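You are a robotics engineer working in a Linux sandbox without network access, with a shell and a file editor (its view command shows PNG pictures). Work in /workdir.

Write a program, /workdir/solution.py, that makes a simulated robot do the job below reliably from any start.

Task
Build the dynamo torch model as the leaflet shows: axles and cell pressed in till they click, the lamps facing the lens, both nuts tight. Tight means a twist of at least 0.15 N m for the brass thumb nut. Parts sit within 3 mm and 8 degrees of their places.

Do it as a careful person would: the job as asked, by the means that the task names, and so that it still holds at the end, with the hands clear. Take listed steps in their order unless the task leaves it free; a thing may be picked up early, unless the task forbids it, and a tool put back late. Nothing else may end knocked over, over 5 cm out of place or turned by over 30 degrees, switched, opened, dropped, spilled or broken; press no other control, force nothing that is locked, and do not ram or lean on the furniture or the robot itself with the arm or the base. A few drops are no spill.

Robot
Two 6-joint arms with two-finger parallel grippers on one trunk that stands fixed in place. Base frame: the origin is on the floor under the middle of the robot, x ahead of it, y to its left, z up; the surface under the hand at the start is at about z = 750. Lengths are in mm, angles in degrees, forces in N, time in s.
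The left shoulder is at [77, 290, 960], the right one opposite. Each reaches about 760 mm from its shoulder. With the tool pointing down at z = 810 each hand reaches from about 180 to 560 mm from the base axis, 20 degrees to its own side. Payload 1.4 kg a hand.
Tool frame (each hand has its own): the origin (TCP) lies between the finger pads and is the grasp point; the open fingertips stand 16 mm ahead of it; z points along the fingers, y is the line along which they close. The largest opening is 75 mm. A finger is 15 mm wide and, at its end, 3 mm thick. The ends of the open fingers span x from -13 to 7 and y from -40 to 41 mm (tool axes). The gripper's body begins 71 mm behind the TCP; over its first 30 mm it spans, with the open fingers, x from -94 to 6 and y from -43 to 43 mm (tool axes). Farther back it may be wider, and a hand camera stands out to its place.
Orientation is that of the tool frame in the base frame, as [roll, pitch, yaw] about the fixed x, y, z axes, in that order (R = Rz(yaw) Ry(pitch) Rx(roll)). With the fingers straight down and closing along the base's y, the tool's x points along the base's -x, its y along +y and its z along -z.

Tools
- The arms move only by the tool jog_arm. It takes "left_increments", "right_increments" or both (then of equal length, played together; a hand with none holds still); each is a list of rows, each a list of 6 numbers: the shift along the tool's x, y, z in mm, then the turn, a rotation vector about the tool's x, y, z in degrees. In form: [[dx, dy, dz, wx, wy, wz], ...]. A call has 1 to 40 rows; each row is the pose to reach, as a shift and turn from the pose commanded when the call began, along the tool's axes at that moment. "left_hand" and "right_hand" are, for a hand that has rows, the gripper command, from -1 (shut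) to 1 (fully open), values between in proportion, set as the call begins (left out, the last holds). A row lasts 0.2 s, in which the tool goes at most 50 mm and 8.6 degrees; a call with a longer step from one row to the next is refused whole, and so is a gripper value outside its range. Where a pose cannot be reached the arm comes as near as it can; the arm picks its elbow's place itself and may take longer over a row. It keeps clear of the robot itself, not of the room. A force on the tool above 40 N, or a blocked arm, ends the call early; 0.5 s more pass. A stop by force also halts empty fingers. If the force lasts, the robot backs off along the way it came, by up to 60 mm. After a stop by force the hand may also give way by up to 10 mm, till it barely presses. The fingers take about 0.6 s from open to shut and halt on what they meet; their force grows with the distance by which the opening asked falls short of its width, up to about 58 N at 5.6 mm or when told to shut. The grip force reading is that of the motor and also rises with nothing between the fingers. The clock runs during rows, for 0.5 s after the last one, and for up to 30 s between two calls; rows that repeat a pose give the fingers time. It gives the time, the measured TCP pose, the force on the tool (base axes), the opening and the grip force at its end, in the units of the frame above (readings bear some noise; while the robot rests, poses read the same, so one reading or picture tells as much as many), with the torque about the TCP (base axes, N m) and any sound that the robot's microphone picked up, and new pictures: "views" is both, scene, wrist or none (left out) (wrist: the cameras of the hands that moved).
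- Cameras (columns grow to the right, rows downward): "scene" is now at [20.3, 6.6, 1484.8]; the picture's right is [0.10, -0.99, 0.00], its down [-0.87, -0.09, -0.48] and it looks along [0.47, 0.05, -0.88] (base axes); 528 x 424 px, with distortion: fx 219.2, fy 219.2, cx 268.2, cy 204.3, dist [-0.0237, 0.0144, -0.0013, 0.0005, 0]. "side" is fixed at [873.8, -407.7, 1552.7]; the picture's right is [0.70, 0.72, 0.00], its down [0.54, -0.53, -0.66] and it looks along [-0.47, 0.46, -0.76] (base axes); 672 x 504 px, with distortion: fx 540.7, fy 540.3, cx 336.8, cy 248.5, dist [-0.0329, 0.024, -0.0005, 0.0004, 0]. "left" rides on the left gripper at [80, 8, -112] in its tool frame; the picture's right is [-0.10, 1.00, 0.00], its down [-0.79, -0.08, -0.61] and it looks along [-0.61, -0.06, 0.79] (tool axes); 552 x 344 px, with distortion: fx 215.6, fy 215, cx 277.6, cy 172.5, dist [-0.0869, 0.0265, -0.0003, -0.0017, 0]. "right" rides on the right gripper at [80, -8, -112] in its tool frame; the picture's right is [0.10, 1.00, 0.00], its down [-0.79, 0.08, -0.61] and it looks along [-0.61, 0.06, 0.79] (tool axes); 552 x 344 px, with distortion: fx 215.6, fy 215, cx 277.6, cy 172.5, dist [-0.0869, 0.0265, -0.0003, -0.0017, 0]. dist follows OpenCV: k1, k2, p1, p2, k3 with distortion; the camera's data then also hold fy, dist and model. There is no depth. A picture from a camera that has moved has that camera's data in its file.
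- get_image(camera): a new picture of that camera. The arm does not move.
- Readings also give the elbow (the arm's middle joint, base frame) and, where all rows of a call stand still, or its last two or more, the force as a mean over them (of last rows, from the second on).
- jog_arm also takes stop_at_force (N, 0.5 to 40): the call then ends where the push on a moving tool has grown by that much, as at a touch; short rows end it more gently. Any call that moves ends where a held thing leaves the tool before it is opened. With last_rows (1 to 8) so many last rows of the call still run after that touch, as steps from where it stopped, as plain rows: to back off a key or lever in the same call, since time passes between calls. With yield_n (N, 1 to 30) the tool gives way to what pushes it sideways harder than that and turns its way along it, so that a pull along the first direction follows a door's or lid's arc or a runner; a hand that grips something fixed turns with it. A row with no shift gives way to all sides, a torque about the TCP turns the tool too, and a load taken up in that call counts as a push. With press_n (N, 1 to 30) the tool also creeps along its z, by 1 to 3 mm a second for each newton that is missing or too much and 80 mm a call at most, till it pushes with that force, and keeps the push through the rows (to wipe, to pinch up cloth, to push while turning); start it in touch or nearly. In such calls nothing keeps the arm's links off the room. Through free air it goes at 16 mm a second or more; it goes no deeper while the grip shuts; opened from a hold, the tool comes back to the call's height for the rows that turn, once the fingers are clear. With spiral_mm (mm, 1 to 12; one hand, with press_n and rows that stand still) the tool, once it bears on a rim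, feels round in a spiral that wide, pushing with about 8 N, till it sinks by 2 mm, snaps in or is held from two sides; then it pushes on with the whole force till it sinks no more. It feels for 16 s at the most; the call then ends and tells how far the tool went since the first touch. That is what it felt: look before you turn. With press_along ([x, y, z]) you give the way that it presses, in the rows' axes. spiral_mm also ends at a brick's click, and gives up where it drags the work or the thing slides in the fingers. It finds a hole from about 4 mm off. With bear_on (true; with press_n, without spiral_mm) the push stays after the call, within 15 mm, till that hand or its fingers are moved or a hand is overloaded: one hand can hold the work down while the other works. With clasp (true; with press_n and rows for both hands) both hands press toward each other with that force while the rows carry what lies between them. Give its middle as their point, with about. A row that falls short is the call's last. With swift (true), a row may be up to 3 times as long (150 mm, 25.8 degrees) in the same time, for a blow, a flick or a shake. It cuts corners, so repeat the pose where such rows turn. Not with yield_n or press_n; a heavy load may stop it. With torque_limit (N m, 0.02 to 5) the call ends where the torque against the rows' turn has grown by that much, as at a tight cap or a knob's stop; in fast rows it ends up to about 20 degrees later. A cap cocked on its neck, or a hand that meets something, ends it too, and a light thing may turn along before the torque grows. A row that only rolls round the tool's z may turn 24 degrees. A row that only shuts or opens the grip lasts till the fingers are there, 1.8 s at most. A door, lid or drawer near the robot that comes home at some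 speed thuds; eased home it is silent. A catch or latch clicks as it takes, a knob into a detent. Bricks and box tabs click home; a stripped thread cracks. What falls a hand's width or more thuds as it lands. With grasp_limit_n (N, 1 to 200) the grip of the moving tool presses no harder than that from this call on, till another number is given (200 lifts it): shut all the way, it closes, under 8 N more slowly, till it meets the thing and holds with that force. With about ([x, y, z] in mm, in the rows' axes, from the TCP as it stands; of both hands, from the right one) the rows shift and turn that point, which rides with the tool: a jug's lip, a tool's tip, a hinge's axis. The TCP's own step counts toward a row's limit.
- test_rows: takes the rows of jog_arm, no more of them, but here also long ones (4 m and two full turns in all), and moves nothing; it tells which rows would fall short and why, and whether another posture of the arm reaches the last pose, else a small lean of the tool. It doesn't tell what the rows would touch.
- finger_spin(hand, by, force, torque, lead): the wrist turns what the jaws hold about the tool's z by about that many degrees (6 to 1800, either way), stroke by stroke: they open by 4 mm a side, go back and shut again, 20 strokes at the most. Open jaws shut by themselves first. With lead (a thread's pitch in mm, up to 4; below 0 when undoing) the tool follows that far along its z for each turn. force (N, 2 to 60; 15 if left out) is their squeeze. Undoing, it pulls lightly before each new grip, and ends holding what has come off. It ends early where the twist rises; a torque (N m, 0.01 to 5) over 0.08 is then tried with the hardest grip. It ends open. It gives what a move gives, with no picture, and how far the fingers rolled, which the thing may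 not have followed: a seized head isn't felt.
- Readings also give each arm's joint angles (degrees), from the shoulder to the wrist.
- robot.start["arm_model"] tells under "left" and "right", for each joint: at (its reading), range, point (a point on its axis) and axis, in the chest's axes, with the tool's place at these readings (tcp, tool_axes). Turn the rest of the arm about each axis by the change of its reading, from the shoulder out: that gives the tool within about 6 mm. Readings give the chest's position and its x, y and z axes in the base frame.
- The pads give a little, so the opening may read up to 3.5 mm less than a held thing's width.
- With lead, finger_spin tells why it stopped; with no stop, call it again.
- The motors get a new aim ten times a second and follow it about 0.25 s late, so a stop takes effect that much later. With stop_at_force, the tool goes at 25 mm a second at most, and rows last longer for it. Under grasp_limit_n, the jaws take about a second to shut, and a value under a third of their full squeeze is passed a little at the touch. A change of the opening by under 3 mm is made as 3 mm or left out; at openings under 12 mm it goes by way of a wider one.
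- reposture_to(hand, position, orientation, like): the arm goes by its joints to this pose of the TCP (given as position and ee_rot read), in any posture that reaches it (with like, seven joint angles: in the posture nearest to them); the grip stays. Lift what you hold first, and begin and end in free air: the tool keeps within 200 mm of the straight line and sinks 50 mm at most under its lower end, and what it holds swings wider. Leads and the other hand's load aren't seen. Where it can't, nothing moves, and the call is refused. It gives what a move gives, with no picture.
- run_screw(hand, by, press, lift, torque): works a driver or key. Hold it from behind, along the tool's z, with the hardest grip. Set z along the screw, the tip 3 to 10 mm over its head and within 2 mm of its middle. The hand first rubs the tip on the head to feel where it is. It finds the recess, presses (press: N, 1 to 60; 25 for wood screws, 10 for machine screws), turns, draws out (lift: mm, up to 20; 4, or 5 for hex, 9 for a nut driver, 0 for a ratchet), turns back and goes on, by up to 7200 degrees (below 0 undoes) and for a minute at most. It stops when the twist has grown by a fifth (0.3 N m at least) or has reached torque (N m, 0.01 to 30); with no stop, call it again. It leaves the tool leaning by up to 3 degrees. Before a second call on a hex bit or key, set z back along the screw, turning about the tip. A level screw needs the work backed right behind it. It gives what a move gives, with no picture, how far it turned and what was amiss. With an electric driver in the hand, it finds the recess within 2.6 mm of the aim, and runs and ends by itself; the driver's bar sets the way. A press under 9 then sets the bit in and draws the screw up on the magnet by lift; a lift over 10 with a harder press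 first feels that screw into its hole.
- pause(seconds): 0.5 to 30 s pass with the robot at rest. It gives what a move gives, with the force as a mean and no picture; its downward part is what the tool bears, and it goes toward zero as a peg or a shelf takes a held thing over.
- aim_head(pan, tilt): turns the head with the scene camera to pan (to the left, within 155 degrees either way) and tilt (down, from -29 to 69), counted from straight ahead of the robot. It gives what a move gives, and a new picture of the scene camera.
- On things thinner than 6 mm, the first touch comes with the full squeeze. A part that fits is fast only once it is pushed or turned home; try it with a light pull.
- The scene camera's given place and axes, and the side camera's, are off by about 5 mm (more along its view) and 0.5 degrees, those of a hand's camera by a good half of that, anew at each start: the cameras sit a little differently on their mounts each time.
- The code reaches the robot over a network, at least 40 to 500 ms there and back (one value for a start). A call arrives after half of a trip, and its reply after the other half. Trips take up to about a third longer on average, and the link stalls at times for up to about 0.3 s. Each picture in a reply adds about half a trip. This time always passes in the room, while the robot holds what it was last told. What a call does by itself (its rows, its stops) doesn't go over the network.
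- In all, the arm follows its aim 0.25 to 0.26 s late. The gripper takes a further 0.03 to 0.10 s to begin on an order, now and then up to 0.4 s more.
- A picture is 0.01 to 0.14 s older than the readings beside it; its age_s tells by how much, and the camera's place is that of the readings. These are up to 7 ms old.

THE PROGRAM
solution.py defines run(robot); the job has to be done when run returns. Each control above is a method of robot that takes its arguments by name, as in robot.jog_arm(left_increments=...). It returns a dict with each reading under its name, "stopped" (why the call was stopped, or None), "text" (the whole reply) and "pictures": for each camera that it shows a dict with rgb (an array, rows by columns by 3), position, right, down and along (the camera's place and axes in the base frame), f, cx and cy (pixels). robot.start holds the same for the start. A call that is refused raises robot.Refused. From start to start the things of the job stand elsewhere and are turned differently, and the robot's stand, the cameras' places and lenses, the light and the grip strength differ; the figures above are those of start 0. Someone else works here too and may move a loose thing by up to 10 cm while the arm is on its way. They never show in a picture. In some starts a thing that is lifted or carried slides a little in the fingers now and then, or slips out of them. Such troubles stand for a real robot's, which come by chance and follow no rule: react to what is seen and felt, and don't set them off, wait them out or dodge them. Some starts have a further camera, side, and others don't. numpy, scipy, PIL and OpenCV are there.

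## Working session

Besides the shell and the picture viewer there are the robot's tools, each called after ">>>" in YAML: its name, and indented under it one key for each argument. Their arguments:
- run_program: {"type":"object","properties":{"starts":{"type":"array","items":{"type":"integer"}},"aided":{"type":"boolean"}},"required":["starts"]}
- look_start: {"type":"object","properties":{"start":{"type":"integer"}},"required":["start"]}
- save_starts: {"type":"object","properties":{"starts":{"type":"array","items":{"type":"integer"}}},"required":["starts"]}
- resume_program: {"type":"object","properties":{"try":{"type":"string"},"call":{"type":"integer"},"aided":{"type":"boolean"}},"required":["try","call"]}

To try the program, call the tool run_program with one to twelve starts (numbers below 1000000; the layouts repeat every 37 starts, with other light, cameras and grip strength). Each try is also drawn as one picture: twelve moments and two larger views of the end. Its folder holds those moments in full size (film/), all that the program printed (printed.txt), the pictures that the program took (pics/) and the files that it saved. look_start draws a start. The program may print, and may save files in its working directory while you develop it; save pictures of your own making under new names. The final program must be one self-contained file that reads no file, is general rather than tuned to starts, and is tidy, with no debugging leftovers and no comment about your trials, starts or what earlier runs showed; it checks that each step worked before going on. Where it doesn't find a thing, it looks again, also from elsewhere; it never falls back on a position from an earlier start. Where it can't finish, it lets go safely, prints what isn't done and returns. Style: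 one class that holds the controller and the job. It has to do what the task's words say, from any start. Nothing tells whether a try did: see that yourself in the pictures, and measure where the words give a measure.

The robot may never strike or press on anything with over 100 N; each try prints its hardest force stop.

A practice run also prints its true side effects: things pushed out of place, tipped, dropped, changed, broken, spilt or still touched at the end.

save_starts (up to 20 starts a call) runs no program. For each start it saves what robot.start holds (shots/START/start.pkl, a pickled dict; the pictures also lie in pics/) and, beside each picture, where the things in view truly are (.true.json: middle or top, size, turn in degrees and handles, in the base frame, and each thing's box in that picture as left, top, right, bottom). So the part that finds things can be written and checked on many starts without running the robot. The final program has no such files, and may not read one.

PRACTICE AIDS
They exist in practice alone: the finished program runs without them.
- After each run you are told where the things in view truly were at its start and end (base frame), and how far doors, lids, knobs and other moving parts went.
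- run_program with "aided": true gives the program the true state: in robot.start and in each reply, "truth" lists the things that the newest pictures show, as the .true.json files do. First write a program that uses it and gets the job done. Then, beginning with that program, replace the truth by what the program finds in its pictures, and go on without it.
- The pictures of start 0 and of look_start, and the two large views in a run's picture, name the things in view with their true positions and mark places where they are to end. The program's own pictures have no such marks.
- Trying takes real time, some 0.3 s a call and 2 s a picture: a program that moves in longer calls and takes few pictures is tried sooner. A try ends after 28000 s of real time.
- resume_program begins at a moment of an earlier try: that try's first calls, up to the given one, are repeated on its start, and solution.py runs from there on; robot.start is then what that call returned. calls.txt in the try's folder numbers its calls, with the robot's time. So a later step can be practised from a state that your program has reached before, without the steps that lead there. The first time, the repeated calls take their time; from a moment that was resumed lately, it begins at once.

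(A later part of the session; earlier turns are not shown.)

```bash
cd /workdir && cat src/j_job.py
```

```text
    # ------------------------------------------------------------ planning moves

    def rate(self, kind, pose, lift):
        """For each hand and each grip on a part in a pose: its merit, and the variant of the pose that it takes."""
        variants = variants_of(kind, pose)
        merits = np.array([rate_grips(arm, self.maps, kind, variants, lift) for arm in self.arms.values()])
        for size in ((2, len(variants), 1), (2, 1, merits.shape[2])):
            merits += self.dice.normal(size=size) * min(self.setbacks, 4) / 8
        return Record(merits=merits.max(1), poses=variants[merits.argmax(1)])

    def resting_place(self, kind):
        """A random pose in which a part could be set down on a free patch of the board, if there is room for it."""
        axes = turn(Z * self.dice.uniform(0, 360)) @ self.dice.choice([a for a in kind.attitudes if abs(a).max(0).min() > 0.99])
        offsets = (kind.points - kind.middle) @ axes.T
        spots = make_grid((7, 0), (150, 360), 10).reshape(-1, 3) - offsets[:, 2].min() * Z
        spots = carry(self.board, spots[(np.abs(spots[:, :2] - (7, 0)) + 0.6 * kind.radius < (160, 368)).all(1)])
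        handy = np.min([np.abs(length((spots - arm.chain.points[0])[:, :2]) - 330) for arm in self.arms.values()], 0) < 130
        free = (height_at(self.maps, spots[:, None] + offsets, 8 if kind.radius > 40 else 16) < BOARD_TOP + 1).all(1)
        return frame(self.dice.choice(spots[handy & free]) - axes @ kind.middle, axes) if (handy & free).any() else None

    def first_leg(self, kind, start, seat, direct):
        """The first move of the best way from a start to the seat by one or two resting places, or the direct one."""
        ways, rests = [direct], []
        for count in range(160):
            pose = self.resting_place(kind)
            if pose is not None:
                rest = self.rate(kind, pose, 40)
                rest.leg, rest.onward = link(kind, start, rest), link(kind, rest, seat).merit
                ways.append(Record(**{**vars(rest.leg), "merit": min(rest.leg.merit, rest.onward) - 1.5}))
                for first, second in [pair for other in rests for pair in ((rest, other), (other, rest))]:
                    merit = min(first.leg.merit, second.onward) - 3
                    if merit > max(way.merit for way in ways):
                        ways.append(Record(**{**vars(first.leg), "merit": min(merit, link(kind, first, second).merit - 3)}))
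                rests.append(rest)
            if count > 15 and max(way.merit for way in ways) > 4.5 - count / 20:
                break
        return max(ways, key=lambda way: way.merit)

    def plan(self, step):
        """The next move that brings a part to a step's seat, or to where it can be taken in a better way."""
        kind, ways = step.kind, []
        parts = [part for part in self.parts if part.kind is kind and part.step is None]
        for part in [part for part in parts if part.hand] or parts:
            self.map_room(part)
            start, seat = self.rate(kind, part.pose, 50), self.rate(kind, self.case @ step.seat, step.travel + 15)
            if part.hand:
                start.merits[:] = -np.inf
                start.merits[HANDS.index(part.hand), part.way.index] = 2
            way = link(kind, start, seat)
            way.merit -= 3 * (not part.level) + 3 * (part.failures > 1)
            way.seats, way.part = True, part
            ways.append((way, start, seat))
        for direct, start, seat in sorted(ways, key=lambda entry: -entry[0].merit):
            self.map_room(direct.part)
            way = direct if direct.merit > 3.5 or np.isinf(start.merits).all() else self.first_leg(kind, start, seat, direct)
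            way.seats, way.part = way is direct, direct.part
            self.note("plan", way=way, direct=direct)
            if way.merit > -np.inf:
                return way
        for part in parts:
            part.checked = bool(part.hand)
        raise Setback(f"no way to move the {kind.name}")

    # ------------------------------------------------------------ taking and leaving parts

    def sight(self, part, view):
        """Corrects a part's place by one picture."""
        kind, around = part.kind, self.around(part)
        offsets = make_grid((0, 0), (9, 9), 1.5).reshape(-1, 3)
        scores = scan([view], kind.shape, part.pose, offsets, around, 1.5) - 0.008 * length(offsets)
        pose = shifted(part.pose, offsets[scores.argmax()])
        fit = refine([view], kind, pose, around, (3, 3, 0.01, 0.01, 0.01, 0.3), (3, 2, 2))
        self.note("sight", part=part, fit=fit, view=view, around=around)
        if fit.merit < 0.4:
            raise Setback(f"the {kind.name} is no longer where it was")
        part.pose = fit.pose

    def pick(self, way):
        """Takes a part and lifts it."""
        hand, part, grips = way.hand, way.part, grips_of(way.part.kind)
        part.pose, part.width, part.checked, grip = way.start, grips.widths[way.index], False, grips.poses[way.index]
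        self.map_room()
        self.make_way(hand)
        self.set_jaws(hand, part.width + JAW_ROOM)
        tips = carry(part.pose @ grip, hand_points(part.width)[0])[:, 2].min()
        height = carry(part.pose, part.kind.points)[:, 2].max() - tips + 18
        self.travel(hand, shifted(part.pose @ grip, height * Z))
        self.sight(part, self.look(hand))
        tool = part.pose @ grip
        self.glide(hand, shifted(tool, (height - 12) * Z))
        self.settle(hand, shifted(tool, (height - 12) * Z), 1.2, 5)
        self.glide(hand, tool, stop_at_force=25)
        self.settle(hand, tool)
        slip = gap(inverse(self.tool(hand)) @ part.pose, inverse(grip)) * (1, 0, 1, 0, 1, 0)
        self.set_jaws(hand, 0)
        self.note("closed", way=way)
        if not -4 < self.opening(hand) - part.width < 2:
            self.set_jaws(hand, part.width + JAW_ROOM)
            raise Setback(f"the {part.kind.name} was not caught")
        self.arms[hand].part, part.hand, part.way, part.grip = part, hand, way, nudge(inverse(grip), slip)
        part.checked, part.failures = True, 0
        self.map_room()
        self.rise(hand, 25)

    def check_grip(self, hand, view):
        """Measures how the part sits in the fingers."""
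        part, tool = self.arms[hand].part, self.tool(hand)
        pinch, axes = tool @ frame((0, 0, 10)), np.kron(np.eye(2), tool[:3, :3])
        spread = axes @ np.diag(np.array([1.5, 0.5, 0.3, 0.3, 0.5 if part.level else 4, 0.5]) ** 2) @ axes.T
        spread[5, 5] += 2 * (part.kind in (LAMP_BOARD, LENS))
        shape, view.solids = rebased(part.kind.shape, inverse(pinch) @ tool @ part.grip), []
        fit = fit_shape([view], shape, pinch, spread, self.solids(), (5, 3, 2, 2))
        self.note("grip", fit=fit, view=view, shape=shape, change=inverse(pinch) @ fit.pose)
        part.grip = inverse(tool) @ fit.pose @ inverse(pinch) @ tool @ part.grip
        view.solids = placed(part.kind.shape, tool @ part.grip)

    def release(self, hand, pose):
        """Lets go of the held part, which rests in a pose, and draws the hand up."""
        arm, part = self.arms[hand], self.arms[hand].part
        self.ease(hand)
        part.pose, part.hand, part.failures, arm.part = pose, None, 0, None
        self.set_jaws(hand, part.width + JAW_ROOM - 2)
        self.map_room()
        self.rise(hand, 45)

    def set_down(self, way):
        """Stands the held part on the board."""
        hand, part = way.hand, way.part
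        self.travel(hand, shifted(way.end @ inverse(part.grip), 20 * Z))
        self.check_grip(hand, self.look(hand))
        if self.sink(hand, way.end, 12)[2] > 10:
            raise Setback(f"the {part.kind.name} could not be set down")
        part.checked = False
        self.release(hand, way.end)

    # ------------------------------------------------------------ feeling a part into its seat

    def offset(self, hand, seat):
        """How far the held part is from a seat."""
        return gap(self.tool(hand) @ self.arms[hand].part.grip, seat)

    def steer(self, hand, step):
        """Nudges the held part."""
        tool, grip = self.tool(hand), self.arms[hand].part.grip
        self.move_by(hand, gap(nudge(tool @ grip, step) @ inverse(grip), tool), 2)

    def sink(self, hand, goal, depth=3):
        """Lowers the held part to a depth under a pose, or till it lands lightly; returns how far off it is."""
        arm, after = self.arms[hand], self.offset(hand, goal)
        while after[2] > -depth:
            before, free = after, arm.strain[2] > -4
            way = np.clip(before[2] - 7, 2, 6 if free else 2.5)
            self.steer(hand, -way * UP_WAY - 0.7 * free * before * SIDE_WAYS)
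            after = self.offset(hand, goal)
            if before[2] - after[2] > 0.6 * way and after[2] > 1:
                arm.strain = np.zeros(6)
            elif before[2] - after[2] < 0.5 and arm.strain[2] < (-4 if after[2] < 2 else -9):
                self.note("landed", offset=after, force=self.reply[hand + "_wrist_force"], strain=arm.strain)
                break
        return after

    def slide(self, hand, seat):
        """Pushes the held part down its guide, giving way sideways, till it stops; returns how far off its seat it is."""
        arm, after = self.arms[hand], self.offset(hand, seat)
        while after[2] > -7:
            before = after
            way = np.clip(before[2] / 2, 2.5, 6 if arm.strain[2] > -3 else 2.5)
            self.steer(hand, -way * UP_WAY - 0.4 * np.r_[arm.strain[:2], 0, before[3:]])
            after = self.offset(hand, seat)
            if before[2] - after[2] < 0.5 and arm.strain[2] < (-5.5 if after[2] < 2 else -7):
                break
        self.note("slid", offset=after, force=self.reply[hand + "_wrist_force"], strain=arm.strain)
        return after

    def wiggle(self, hand, twist):
        """Lifts the held part off a ledge and lets it down again slowly, swinging it from side to side."""
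        self.ease(hand, 6)
        tool, grip = self.tool(hand), self.arms[hand].part.grip
        swings = [swing * np.r_[way, 0, 0, 0, twist] for way in arc(4.5, 0, 400, 9) for swing in (1, 1, -1, -1)]
        steps = np.array(swings + [np.zeros(6)]) - np.outer(np.linspace(0, 8, 37), UP_WAY)
        poses = [nudge(tool @ grip, step) @ inverse(grip) for step in steps]
        self.send(hand, forward(self.arms[hand].chain, self.motors_for(hand, poses))[0])

    def correct_grip(self, hand, height):
        """The held part has landed higher than it should: the camera took it for nearer than it is."""
        arm, tool = self.arms[hand], self.tool(hand)
        sight = unit((tool @ arm.part.grip)[:3, 3] - (tool @ arm.mount)[:3, 3])
        shift = -height * (sight * sight[2] + 0.1 * Z) / (sight[2] ** 2 + 0.1)
        arm.part.grip = inverse(tool) @ shifted(tool @ arm.part.grip, shift)

    def engage(self, hand, seat, lean, step):
        """Feels for the way in: where the held part lands on the rim, it is lifted and tried at the likeliest place."""
        rim, scale = shifted(seat, lean + step.travel * Z), np.array([1, 1, 0, 0, 0, np.radians(step.span)])
        guesses = GUESSES * (scale > 0)
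        chance, catches = np.ones(len(guesses)), np.exp(-length(guesses[:, None] - guesses) ** 4)
        for count in range(8):
            aim = guesses[np.argmax(catches @ chance)] / np.maximum(scale, 1e-6)
            height = self.sink(hand, nudge(rim, aim))[2]
            if height < -2.5:
                self.note("engaged", offset=self.offset(hand, rim), count=count)
                height = self.slide(hand, seat)[2] - step.travel
                if height < -min(7, 0.55 * step.travel) or step.click:
                    return True
            if height > 7:
                break
            self.correct_grip(hand, height / (count + 1))
            chance *= 1 - 0.8 * np.exp(-length(guesses - self.offset(hand, rim) * scale) ** 4)
            self.ease(hand, 11)
        return False

    def click_in(self, hand, seat):
        """Pushes the held part down, ever harder, till it clicks, and leaves it upright."""
        for _ in range(16):
            if self.clicked or self.reply[hand + "_wrist_force"][2] > 33:
                break
            self.steer(hand, -3 * UP_WAY - 0.3 * self.offset(hand, seat) * SIDE_WAYS)
        self.note("landed", offset=self.offset(hand, seat), force=self.reply[hand + "_wrist_force"], strain=self.arms[hand].strain)
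        self.ease(hand, -2)
        for _ in range(2):
            self.steer(hand, -0.7 * self.offset(hand, seat) * SIDE_WAYS)
        return self.clicked

    def push_home(self, hand, seat, step):
        """Brings an engaged part to the end of its travel, past ledges and stop pins; tells whether it got there."""
        if step.click:
            return self.click_in(hand, seat)
        for _ in range(5):
            if self.offset(hand, seat)[2] > 3:
                self.wiggle(hand, 5 * (step.kind is LEVER))
                self.slide(hand, seat)
        return -6.5 < self.offset(hand, seat)[2] <= 3

    def check_lean(self, hand, axle):
        """Measures how an axle leans, as it can rock in its socket; returns the shift of its top."""
        views = []
        for _ in range(2):
            view = self.look_at(hand, carry(axle.pose, 54 * Z), 185, views, around=self.around(axle))
            if view is not None:
                before = self.case
                self.check_case(view)
                for earlier in views:
                    move_view(earlier, self.case @ inverse(before))
                views.append(view)
        upright, around = self.case @ axle.step.seat, self.around(axle)
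        offsets = make_grid((0, 0), (10, 10), 1).reshape(-1, 3)
        scores = scan(views, AXLE_END, upright, offsets, around, 1.3) - 0.012 * length(offsets)
        guess = nudge(upright, np.r_[0, 0, 0, np.degrees(np.cross(Z, offsets[scores.argmax()]) / 50)])
        fit = fit_shape(views, AXLE.shape, guess, (0.3, 0.3, 0.01, 2, 2, 0.01), around, (2, 2, 2))
        self.note("lean", fit=fit, views=views, around=around, axle=axle)
        axle.pose = fit.pose
        return (carry(axle.pose, 54 * Z) - carry(upright, 54 * Z)) * (1, 1, 0)

    def insert(self, way, step):
        """Brings the held part over its seat, feels it in and lets go of it."""
        hand, part, place = way.hand, way.part, inverse(self.case) @ way.end
        axles = [other.part for other in self.steps if other.kind is AXLE and other.done
                 and length(gap(other.seat, step.seat)[:2]) < 1]
        lean = sum(self.check_lean(hand, axle) for axle in axles) + 0 * Z
        self.travel(hand, shifted(self.case @ place @ inverse(part.grip), (step.travel + 12) * Z))
        view = self.look(hand)
        self.check_grip(hand, view)
        self.check_case(view)
        seat, self.clicked = self.case @ place, False
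        part.failures += 0.4
        if not (self.engage(hand, seat, lean, step) and self.push_home(hand, seat, step)):
            self.ease(hand)
            self.rise(hand, step.travel + 15 - self.offset(hand, seat)[2])
            raise Setback(f"the {part.kind.name} did not go in")
        self.note("pressed", miss=self.offset(hand, seat))
        for axle in axles:
            axle.pose = self.case @ axle.step.seat
        part.step, step.part = step, part
        self.release(hand, seat)

    def check_seated(self, step):
        """Looks whether a part that was let go sits in its place; one that is seen elsewhere is loose again."""
        part, kind, views = step.part, step.kind, []
        hand, spread = part.way.hand, (0.5, 0.5, 6, 1, 1, 2) if kind is not AXLE else (0.5, 0.5, 4, 3, 3, 2)
        for count in (0, 3):
            for view in self.close_ups(hand, kind, part.pose, self.around(part), count) or [self.look(hand)]:
                before = self.case
                self.check_case(view)
                for earlier in views:
                    move_view(earlier, self.case @ inverse(before))
                views.append(view)
            fit = refine(views, kind, part.pose, self.around(part), spread)
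            self.note("verify", part=part, fit=fit, view=views[-1], around=self.around(part))
            if fit.merit > 0.55 and abs(gap(fit.pose, part.pose)[2]) < 2.5:
                return
        seat, part.step, step.part = part.pose, None, None
        if fit.merit > 0.55 and gap(fit.pose, seat)[2] > 3:
            part.pose = fit.pose
            raise Setback(f"the {kind.name} is not down in its seat")
        self.lose(part)
        self.locate(views)
        if part.pose is not None and length((carry(part.pose, kind.middle) - carry(seat, kind.middle))[:2]) > 5:
            raise Setback(f"the {kind.name} has left its seat")
        part.pose, part.step, part.checked, step.part = seat, step, True, part
        self.map_room()

    # ------------------------------------------------------------ tightening the nuts

    def plan_strokes(self, axis):
        """The hand and its poses, from the start of a stroke to its end, for turning a nut as far as can be at a time."""
        plans = []
        for hand, arm in self.arms.items():
            for pitch in (0, 8, -8, 16, -16, 24, -24, 32):
                grip = frame(11 * Z, turn(Y * pitch) @ DOWN) @ frame((0, 0, 3 - FINGERTIP))
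                poses = axis @ frames(np.zeros(3), spin(Z, np.arange(0, -720, -5.0))) @ grip
                free = np.minimum(*(joint_room(arm.chain, arm.errors, shifted(poses[:72], z * Z)) for z in (0, 30))) > 4
                free &= clearance(self.maps, arm.chain, poses[:72], hand_points(40), TIGHT) > 0
                first, count = longest_run(free)
                plans.append((min(count, 26) + count / 20 - abs(pitch) / 2 - 99 * (count < 8), hand, poses[first:first + count]))
        merit, hand, poses = max(plans, key=lambda plan: plan[0])
        if merit < -50:
            raise Setback("the nut is out of reach")
        return hand, poses

    def swing(self, hand, poses, **options):
        arm = self.arms[hand]
        self.follow(hand, motor_angles(arm.chain, arm.errors, poses), **options)

    def twist(self, hand, axis):
        """The torque with which the hand turns clockwise about an upright axis."""
        lever = (self.tool(hand)[:3, 3] - axis[:3, 3]) / 1000
        return self.reply[hand + "_ft_torque"][2] + np.cross(lever, self.reply[hand + "_wrist_force"])[2]

    def wind_up(self, hand, axis):
        """Turns a nut that has come down on the cover on in small steps; returns the greatest twist that it held."""
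        twists = [0.0, 0.0]
        while len(twists) < 22 and min(twists[-2:]) < AIMED_TWIST:
            tool = self.tool(hand)
            self.move_by(hand, gap(nudge(tool, -2 * ROUND_WAY, axis[:3, 3]), tool), 3)
            twists.append(self.twist(hand, axis))
        self.note("twists", twists=twists)
        self.ease(hand)
        return np.minimum(twists[1:], twists[:-1]).max()

    def tighten(self, step):
        """Screws a nut down, stroke by stroke, till it holds the twist."""
        part, place = step.part, shifted(step.seat, -THREAD * Z)
        self.map_room(part)
        hand, poses = self.plan_strokes(self.case @ place)
        poses = inverse(self.case) @ poses
        self.map_room()
        self.make_way(hand)
        self.set_jaws(hand, 38)
        self.travel(hand, shifted(self.case @ poses[0], 30 * Z))
        self.check_case(self.look(hand))
        axis, poses, turned, down, twist = self.case @ place, self.case @ poses, 0, False, 0.0
        self.glide(hand, poses[0], stop_at_force=25)
        while twist < TIGHT_TWIST and turned < 4500:
            self.settle(hand, poses[0], 1.2, 1.5, 4)
            self.set_jaws(hand, 0)
            if not 20 < self.opening(hand) < 27:
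                self.set_jaws(hand, 38)
                raise Setback("the nut was not caught")
            if down:
                twist, down, turned = self.wind_up(hand, axis), False, turned + 300
            else:
                self.swing(hand, shifted(poses, -2 * Z), torque_limit=0.25)
                down, turned = bool(self.reply["stopped"]), turned + 5 * len(poses)
            self.set_jaws(hand, 38)
            if twist < TIGHT_TWIST:
                self.swing(hand, poses[length(turn_of(inverse(self.tool(hand)) @ poses)).argmin()::-1])
        part.pose = axis
        self.rise(hand, 45)
        view = self.look(hand)
        self.check_case(view)
        fit = refine([view], NUT, part.pose, self.around(part), (0.2, 0.2, 4, 0.1, 0.1, 1))
        self.note("verify", part=part, fit=fit, view=view, around=self.around(part))
        if twist < TIGHT_TWIST or fit.merit > 0.55 and gap(fit.pose, part.pose)[2] > 2.5:
            raise Setback("the nut is not tight")
```

```bash
cd /workdir && cat src/g_plan.py src/f_space.py src/e_find.py src/c_fit.py
```

```text
# ---------------------------------------------------------------- planning grips

HANDS = ("left", "right")
SPINS = frames(np.zeros(3), spin(Z, np.arange(0, 360, 15)))
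JAW_ROOM = 10.0


def spaced(low, high, spacing):
    return np.linspace(low, high, 1 + int(np.ceil((high - low) / spacing)))


def inside_finger(points, margin):
    """Which points of the tool's frame lie within the outline of a finger's face."""
    far = np.interp(points[..., 2], FINGER_FACE[5:0:-1, 1], FINGER_FACE[5:0:-1, 0])
    return (points[..., 2] < FINGERTIP + margin) & (points[..., 0] < 7 + margin) & (points[..., 0] > far - 1.4 * margin)


def grips_of(kind):
    """All sound ways to pinch a kind of part: the tool's poses in its frame, with their widths and merits."""
    if kind.grips is None:
        found = [grips_on(kind, hold, side) for hold in kind.holds for side in ((0,) if kind.round else (0, 180))]
        kind.grips = Record(**{key: np.concatenate([vars(f)[key] for f in found]) for key in vars(found[0])})
    return kind.grips


def grips_on(kind, hold, side):
    def inner(low, high, spacing):
        inset = min(0.3 * (high - low), 5)
        return spaced(low + inset, high - inset, spacing)

    pitch, roll, x, z, depth = (values.ravel() for values in np.meshgrid(
        np.arange(-180, 180, 7.5), (0, -6, 6, -12, 12) if kind is COVER else 0, inner(*hold.across, 15),
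        inner(*hold.heights, 8), (-1, 1, 3, 5.5, 9)))
    axes = turn(Z * side) @ spin(Y, pitch) @ spin(X, roll) @ DOWN
    poses = frames(np.c_[x, 0 * x, z] + axes[:, :, 2] * (depth - FINGERTIP)[:, None], axes)
    face = np.stack(np.meshgrid(spaced(*hold.across, 2), 0, spaced(*hold.heights, 1)), -1).reshape(-1, 3)
    face = face[::1 + len(face) // 300]
    local = (face - poses[:, None, :3, 3]) @ axes
    patch = (np.abs(local[..., 0]) < 6.5) & (local[..., 2] < FINGERTIP - 1) & (local[..., 2] > -12)
    count = np.maximum(patch.sum(1), 1)
    middle = patch @ face / count[:, None]
    extent = np.sqrt(12 * (patch * length(face - middle[:, None]) ** 2).sum(1) / count)
    arm = length((middle - carry(inverse(hold.pose), kind.middle * (not kind.bore)))[:, :2])
    poses = hold.pose @ poses
    local = (kind.points - poses[:, None, :3, 3]) @ poses[:, :3, :3]
    aside = np.abs(local[..., 1]) - hold.width / 2
    clash = (inside_finger(local, 1.5) & (aside > 1.5) & (aside < 22 + JAW_ROOM)) | (local[..., 2] < -55)
    keep = (extent > 3.5) & ~clash.any(1)
    merit = np.minimum(extent, 16) / 10 + np.minimum(depth, 5) / 15 - arm / 60 - np.abs(roll) / 12
    return Record(poses=poses[keep], widths=np.full(keep.sum(), hold.width), merits=merit[keep])


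def variants_of(kind, pose):
    """All poses that look the same as this one."""
    poses = pose @ np.array(kind.twins)
    if kind.round:
        level = heading(pose[2, :2]) if abs(pose[2, 2]) < 0.99 else 0.0
        poses = (pose @ flat(0, 0, 0, level) @ SPINS[:, None] @ np.array(kind.twins)).reshape(-1, 4, 4)
    return poses


def rate_grips(arm, maps, kind, variants, lift, margins=TIGHT):
    """For each grip on a part: the merit of the best of its variants, and that variant; -inf where none will do."""
    grips = grips_of(kind)
    downward = -variants[:, 2, :3] @ grips.poses[:, :3, 2].T
    slanted = np.abs(variants[:, 2, :3] @ grips.poses[:, :3, 1].T)
    which, grip = np.nonzero((downward > 0.2) & (slanted < 0.26))
    tools = variants[which] @ grips.poses[grip]
    room = joint_room(arm.chain, arm.errors, tools)
    room[room > 2] = np.minimum(room[room > 2], joint_room(arm.chain, arm.errors, shifted(tools[room > 2], lift * Z)))
    clear = np.full(len(tools), -np.inf)
    for width in np.unique(grips.widths):
        chosen = (room > 2) & (grips.widths[grip] == width)
        if chosen.any():
            hand = hand_points(width + JAW_ROOM, swept=JAW_ROOM)
            clear[chosen] = clearance(maps, arm.chain, tools[chosen], hand, margins)
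    pitch = np.degrees(np.arccos(np.clip(downward[which, grip], -1, 1)))
    grazing = np.maximum(0.6 - tools[:, 2, :3] @ unit(arm.mount[:3, 3]), 0)
    merit = (np.minimum(room, 16) / 10 + np.minimum(clear, 4) / 6 - (pitch / 50) ** 2 - 3 * slanted[which, grip]
             - 2 * grazing)
    merits = np.full(downward.shape, -np.inf)
    merits[which, grip] = np.where(clear > 0, merit, -np.inf)
    return merits


def link(kind, start, end):
    """The best single move of a part between two rated poses: its hand, its grip and the poses that go with them."""
    merits = start.merits + grips_of(kind).merits + end.merits
    best = np.unravel_index(merits.argmax(), merits.shape)
    return Record(merit=merits[best], hand=HANDS[best[0]], index=best[1], start=start.poses[best], end=end.poses[best])


def longest_run(flags):
    """The first index and the length of the longest run of true values round a ring."""
    edges = np.flatnonzero(np.diff(np.r_[0, flags, flags, 0].astype(int)))
    firsts, counts = np.r_[edges[::2], 0], np.r_[edges[1::2] - edges[::2], 0]
    return firsts[counts.argmax()], counts.max()


# ---------------------------------------------------------------- the hand and the room that it needs

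FINGERTIP = 16.0
FINGER_FACE = np.array([(7, 16), (-6, 16), (-25, -3), (-54, -33), (-95, -49), (-95, -70), (7, -70)], float)
MAP_CORNER, MAP_SIZE = np.array([0.0, -800.0]), (900, 1600)
TIGHT, ROOMY = (1.5, 3, 8, 38), (4, 8, 16, 48)


def finger_points(face, opening, swept=0.0):
    """Points on the sides of both fingers over (x, z) points of their face, and of their pads once they have shut."""
    thick = np.clip(0.168 * (7 - face[:, 0]) + 0.36 * (FINGERTIP - face[:, 1]) - 2.5, 3, 28)
    return np.array([np.c_[face[:, 0], side * (opening / 2 + 0 * thick + out), face[:, 1]]
                     for side in (-1, 1) for out in (0, thick, -swept / 2)[:2 + bool(swept)]])


def face_samples(spacing, z0, z1):
    """Points that cover a band of a finger's face."""
    points = []
    for z in np.linspace(z0, z1, int(np.ceil((z1 - z0) / spacing)) + 1):
        far = np.interp(z, FINGER_FACE[5:0:-1, 1], FINGER_FACE[5:0:-1, 0])
        points += [(x, z) for x in np.linspace(far, 7, int(np.ceil((7 - far) / spacing)) + 1)]
    return np.array(points)


def box_points(*spans, spacing):
    """Points that cover the surface of a box."""
    axes = [np.linspace(low, high, int(np.ceil((high - low) / spacing)) + 1) for low, high in spans]
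    points = np.stack(np.meshgrid(*axes), -1).reshape(-1, 3)
    return points[(points[:, :, None] == np.array(spans)).any((1, 2))]


TIP_SAMPLES, FINGER_SAMPLES = face_samples(6.5, -4, FINGERTIP), face_samples(11, -49, -10)
BODY_POINTS = np.vstack([box_points((-94, 6), (-43, 43), (-101, -71), spacing=30),
                         box_points((68, 92), (-20, 20), (-124, -100), spacing=24),
                         np.linspace((60, 0, -120), (0, 0, -140), 5)])


def hand_points(opening, load=(), swept=0.0):
    """Points of the hand in the tool's frame, grouped by the margin that they need: tips, fingers and load, body."""
    return [finger_points(TIP_SAMPLES, opening, swept).reshape(-1, 3),
            np.vstack([finger_points(FINGER_SAMPLES, opening, swept).reshape(-1, 3), np.reshape(load, (-1, 3))]),
            np.vstack([BODY_POINTS, finger_points(FINGER_FACE[-2:], opening).reshape(-1, 3)])]


def hand_mask(view, tool, opening):
    """The pixels of a wrist picture that the hand covers."""
    mask = np.zeros(view.rgb.shape[:2], np.uint8)
    fingers = finger_points(np.delete(FINGER_FACE, 4, 0) * (1, 1), opening).reshape(2, -1, 3)
    palm = box_points((-94, 10), (-50, 50), (-80, -62), spacing=15)
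    for points in (*fingers, palm):
        cv2.fillConvexPoly(mask, cv2.convexHull(np.round(project(view, carry(tool, points))).astype(np.int32)), 1)
    return cv2.dilate(mask, np.ones((5, 5), np.uint8)) > 0


def corners_of(solid, pose):
    return carry(pose, np.vstack([np.c_[solid.start, np.full(len(solid.start), z)]
                                  for z in (solid.low[2], solid.high[2])]))


def height_map(solids):
    """The height of what stands on each square millimetre, in tenths of a millimetre."""
    heights = np.full(MAP_SIZE[::-1], 10 * TABLE_TOP, np.int16)
    for corners, solid, pose in sorted(((corners_of(*s), *s) for s in solids), key=lambda item: item[0][:, 2].max()):
        flat_points = np.round((corners[:, :2] - MAP_CORNER) * 8).astype(np.int32)
        if abs(pose[2, 2]) > 0.99:
            loops = np.split(flat_points[:len(solid.start)], solid.breaks)
        else:
            loops = [cv2.convexHull(flat_points)]
        cv2.fillPoly(heights, loops, int(10 * corners[:, 2].max()), shift=3)
    return {0: heights}


def height_at(maps, points, margin=0):
    """The greatest height within a margin of each point."""
    if margin not in maps:
        size = 2 * int(margin) + 1
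        brush = cv2.getStructuringElement(cv2.MORPH_ELLIPSE if margin < 20 else cv2.MORPH_RECT, (size, size))
        maps[margin] = cv2.dilate(maps[0], brush)
    u = np.clip((points[..., 0] - (MAP_CORNER[0] - 0.5)).astype(np.int32), 0, MAP_SIZE[0] - 1)
    v = np.clip((points[..., 1] - (MAP_CORNER[1] - 0.5)).astype(np.int32), 0, MAP_SIZE[1] - 1)
    return maps[margin][v, u] * np.float32(0.1)


def clearance(maps, chain, poses, groups, margins):
    """How far the hand and wrist stay above everything at each pose, less their margins."""
    least = np.full(len(poses), np.inf)
    joints = forward(chain, backward(chain, poses))[1]
    wrist = np.stack([joints[:, 3], joints[:, 5], joints[:, 5] + 1.5 * (joints[:, 4] - joints[:, 5]),
                      poses[:, :3] @ (-44, 0, -120, 1)], 1)
    for group, margin, lift in zip(groups, margins, TIGHT):
        alive = np.flatnonzero(least > -10)
        for batch in np.array_split(alive, 1 + len(alive) // 1500):
            local = np.c_[group, np.ones(len(group))].astype(np.float32)
            points = local @ poses[batch, :3].transpose(0, 2, 1).astype(np.float32)
            least[batch] = np.minimum(least[batch], (points[..., 2] - height_at(maps, points, margin)).min(1) - lift)
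    return np.minimum(least, (wrist[..., 2] - height_at(maps, wrist, margins[3])).min(1) - TIGHT[3])


# ---------------------------------------------------------------- finding things

def make_grid(middle, reach, cell):
    """Points of a level grid round a middle, as rows along x and columns along y."""
    x, y = (m + np.arange(-r, r + cell / 2, cell) for m, r in zip(middle[:2], reach))
    return np.stack(np.broadcast_arrays(x[:, None], y[None], 0.0), -1)


def scan(views, shape, pose, offsets, around, span):
    """How well a shape's edges would match the pictures at each offset from a pose (0 to 1)."""
    total, weight = np.zeros(len(offsets)), 1e-6
    for view in views:
        edges = find_edges(view, shape, pose, around, 25)
        if len(edges.points) < 4:
            continue
        points = carry(pose, edges.points)
        run = project(view, points + edges.tangents @ pose[:3, :3].T) - project(view, points)
        across, pixels = span * unit(run)[:, ::-1] * (1, -1), project(view, points + offsets[:, None])
        ahead, behind = sample(view, pixels + across), sample(view, pixels - across)
        step = np.where(edges.unknown, 0.7 * length(ahead - behind), ((ahead - behind) * edges.step).sum(-1))
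        contrast = np.clip(step / (length(ahead + behind) / 2 + 60) / 0.2, -0.5, 1)
        total += (contrast * in_sight(view, pixels)) @ edges.weight
        weight += edges.weight.sum()
    return total / weight


def find_oblong(evidence, grid, halves, yaws):
    """The level pose of the oblong that has most evidence along the inside of its rim and least along the outside."""
    cell = grid[1, 0, 0] - grid[0, 0, 0]
    window, guesses = make_grid((0, 0), [cell * (length(halves) // cell + 6)] * 2, cell), []
    for yaw in yaws:
        beyond = (np.abs(window @ turn(Z * yaw))[..., :2] - halves).max(-1)
        band = (-np.clip(beyond / cell, -1, 1) * (np.abs(beyond) < 28)).astype(np.float32)
        score = cv2.filter2D(evidence.astype(np.float32), -1, band, borderType=cv2.BORDER_CONSTANT)
        guesses.append((score.max(), *grid.reshape(-1, 3)[score.argmax(), :2], yaw))
    _, x, y, yaw = max(guesses)
    return flat(x, y, BOARD_TOP, yaw)


def find_case(views, around, spread):
    """The best fit of the case anywhere in the pictures, found by its blue tray."""
    grid, blue = make_grid((420, 80), (360, 600), 6) + Z * (BOARD_TOP + FLOOR), 0
    for view in views:
        pixels = project(view, grid)
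        red, _, bluish = np.moveaxis(sample(view, pixels), -1, 0)
        blue += in_sight(view, pixels) * np.where(bluish > 1.45 * red + 6, 1, -0.3)
    tray = find_oblong(blue, grid, (146, 55), np.arange(0, 180, 4.0))
    poses = [tray @ flat(0, 0, 0, half) @ frame((0, -12.4, 0)) for half in (0, 180)]
    return max((fit_shape(views, CASE, pose, spread, around, (14, 10, 8, 6, 4, 3, 2, 2)) for pose in poses),
               key=lambda fit: fit.share)


def find_board(view, around):
    """The best fit of the wooden board on the white table."""
    grid = make_grid((420, 80), (330, 660), 6) + Z * BOARD_TOP
    pixels = project(view, grid)
    colours = sample(view, pixels) + 1
    warmth = np.log(colours[..., 0] / colours[..., 2])
    bright = in_sight(view, pixels) & (colours[..., 0] > 0.6 * np.percentile(colours[..., 0], 80))
    wooden = np.clip((warmth - np.percentile(warmth[bright], 20) - 0.12) / 0.08, -1, 1)
    pose = find_oblong(wooden * bright, grid, (170, 378), np.arange(-20, 21, 2.0)) @ frame((-7, 0, 0))
    return fit_shape([view], BOARD, pose, (5, 5, 0.01, 0.01, 0.01, 1), around, (3, 2, 2))


# ---------------------------------------------------------------- fitting shapes to pictures

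def shade(solids, which, normal):
    """The colours that hit surfaces should show; NaN where that can't be told, as on bright metal."""
    table = np.array([COLOURS[solid.colour] for solid, _ in solids] + [COLOURS["table"]], float)
    upward = np.where(which < 0, 1.0, np.clip(normal[:, 2], 0, 1))
    return table[which] * (0.5 + 0.5 * upward)[:, None]


def find_edges(view, shape, pose, around=(), most=500):
    """The edge points of a shape that should show in a view, with the colour step expected across each."""
    eye, own = view.pose[:3, 3], placed(shape, pose)
    found = [outline_points(solid, place, eye) for solid, place in own]
    points, tangents = np.vstack([f[0] for f in found]), np.vstack([f[1] for f in found])
    pixels = project(view, points)
    run = project(view, points + tangents) - pixels
    keep = np.flatnonzero(in_sight(view, pixels, 4) & (length(run) > 0.15))
    keep = keep[::max(1, len(keep) // (2 * most))]
    points, tangents, pixels, run = points[keep], tangents[keep], pixels[keep], run[keep]
    across = unit(run)[:, ::-1] * (1, -1)
    solids = own + list(around) + view.solids
    rays = rays_of(view, np.vstack([pixels - 0.8 * across, pixels, pixels + 0.8 * across]))
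    reach, which, normal = cast(solids, eye, rays)
    colours = shade(solids, which, normal).reshape(3, -1, 3)
    reach, which = reach.reshape(3, -1), which.reshape(3, -1)
    distance = length(points - eye)
    mine = (which >= 0) & (which < len(own))
    covered = (reach[1] < distance - 0.8) | (~mine & (reach < distance - 4)).any(0)
    step = colours[2] - colours[0]
    unknown = np.isnan(step).any(1)
    strength = np.where(unknown, 0.3, length(np.nan_to_num(step)) / (length(np.nan_to_num(colours).sum(0)) / 3 + 30))
    normal = normal.reshape(3, -1, 3)
    crease = (which[0] != which[2]) | ((normal[0] * normal[2]).sum(1) < 0.7)
    mirrored = (np.isnan(colours[..., 0]) & (normal[..., 2] < 0.5))[::2].any(0) & (mine[0] != mine[2])
    keep = ~covered & (strength > 0.12) & (mine[0] | mine[2]) & crease
    return Record(view=view, points=carry(inverse(pose), points[keep]), tangents=tangents[keep] @ pose[:3, :3],
                  step=unit(np.nan_to_num(step[keep])), unknown=unknown[keep],
                  weight=(np.minimum(length(run), 1.5) * np.where(mirrored, 0.4, 1))[keep])


def measure_edges(edges, pose, span):
    """For each edge point: its normal in the picture, and the contrast along it from -span to span pixels."""
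    view, points = edges.view, carry(pose, edges.points)
    pixels = project(view, points)
    along = unit(project(view, points + edges.tangents @ pose[:3, :3].T) - pixels)
    across = along[:, ::-1] * (1, -1)
    offsets = np.arange(-2 * span - 2, 2 * span + 3) / 2
    line = pixels[:, None] + across[:, None] * offsets[:, None]
    profile = sum(sample(view, line + k * along[:, None]) for k in (-1, 0, 1)) / 3
    step = profile[:, 4:] + profile[:, 3:-1] - profile[:, 1:-3] - profile[:, :-4]
    level = length(profile[:, 2:-2].mean(1))[:, None] + 60
    contrast = np.where(edges.unknown[:, None], length(step), (step * edges.step[:, None]).sum(2)) / (2 * level)
    return points, across, contrast * in_sight(view, line[:, 2:-2], 1)


def edge_offsets(contrast, span):
    """The likeliest edge in each contrast profile: its offset in pixels and how clear it is (0 to 1)."""
    offsets = np.arange(-2 * span + 1, 2 * span) / 2
    middle = contrast[:, 1:-1]
    peak = (middle >= contrast[:, :-2]) & (middle > contrast[:, 2:])
    merit = np.where(peak, np.minimum(middle, 0.1 + 0.4 * middle), 0) * np.exp(-(offsets / span) ** 2)
    best, rows = merit.argmax(1), np.arange(len(contrast))
    a, b, c = (contrast[rows, best + k] for k in range(3))
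    shift = np.clip(0.25 * (a - c) / np.minimum(a - 2 * b + c, -1e-6), -0.25, 0.25)
    return offsets[best] + shift, np.clip((b - 0.02) / 0.08, 0, 1) * (merit[rows, best] > 0)


def pixel_jacobian(view, points, across, pivot):
    """How far the points move along their normals in the picture for a nudge about the pivot."""
    pixels = project(view, points)
    shift = np.stack([((project(view, points + 0.1 * axis) - pixels) * across).sum(1) * 10 for axis in (X, Y, Z)], 1)
    return np.c_[shift, np.radians(np.cross(points - pivot, shift))]


def fit_shape(views, shape, pose, spread, around=(), spans=(6, 4, 3, 2, 2), home=None):
    """Moves a shape till its edges lie on those of the pictures.

    spread is how far it may be from home, as six standard deviations or as a covariance of the nudge.
    The result holds the pose, the share of edges that were found, and that share in the weakest direction.
    """
    home = pose if home is None else home
    spread = np.asarray(spread, float)
    prior = np.linalg.inv(spread) if spread.ndim == 2 else np.diag(spread ** -2.0)
    result = Record(pose=pose, share=0.0, weakest=0.0, count=0)
    edge_sets, drift = [], np.inf
    for span in spans:
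        if drift > 1.5:
            edge_sets, drift = [find_edges(view, shape, pose, around) for view in views], 0.0
            edge_sets = [edges for edges in edge_sets if len(edges.points) > 3]
            if not edge_sets:
                return result
        rows, misses, clear, weights = [], [], [], []
        for edges in edge_sets:
            points, across, contrast = measure_edges(edges, pose, span)
            miss, clarity = edge_offsets(contrast, span)
            rows.append(pixel_jacobian(edges.view, points, across, pose[:3, 3]))
            misses.append(miss)
            clear.append(clarity)
            weights.append(edges.weight)
        rows, misses, clear, weights = np.vstack(rows), *map(np.concatenate, (misses, clear, weights))
        step, pull = np.zeros(6), prior @ gap(home, pose)
        for scale in np.geomspace(span, max(0.6, span / 4), 6):
            weight = weights * clear / (1 + ((misses - rows @ step) / scale) ** 2) ** 2
            information = (rows * weight[:, None]).T @ rows
            step = np.linalg.solve(information + prior, rows.T @ (weight * misses) + pull)
        pose = nudge(pose, step)
        drift += np.abs(rows @ step).max()
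        found = weights * clear * np.exp(-((misses - rows @ step) / 1.2) ** 2)
        share, shifts = found.sum() / weights.sum(), rows[:, :3]
        shown, due = ((shifts.T * w) @ shifts + 0.03 * w @ length(shifts) ** 2 * np.eye(3) for w in (found, weights))
        result = Record(pose=pose, share=share, weakest=np.linalg.eigvals(np.linalg.solve(due, shown)).real.min(),
                        count=found.sum())
    return result
```

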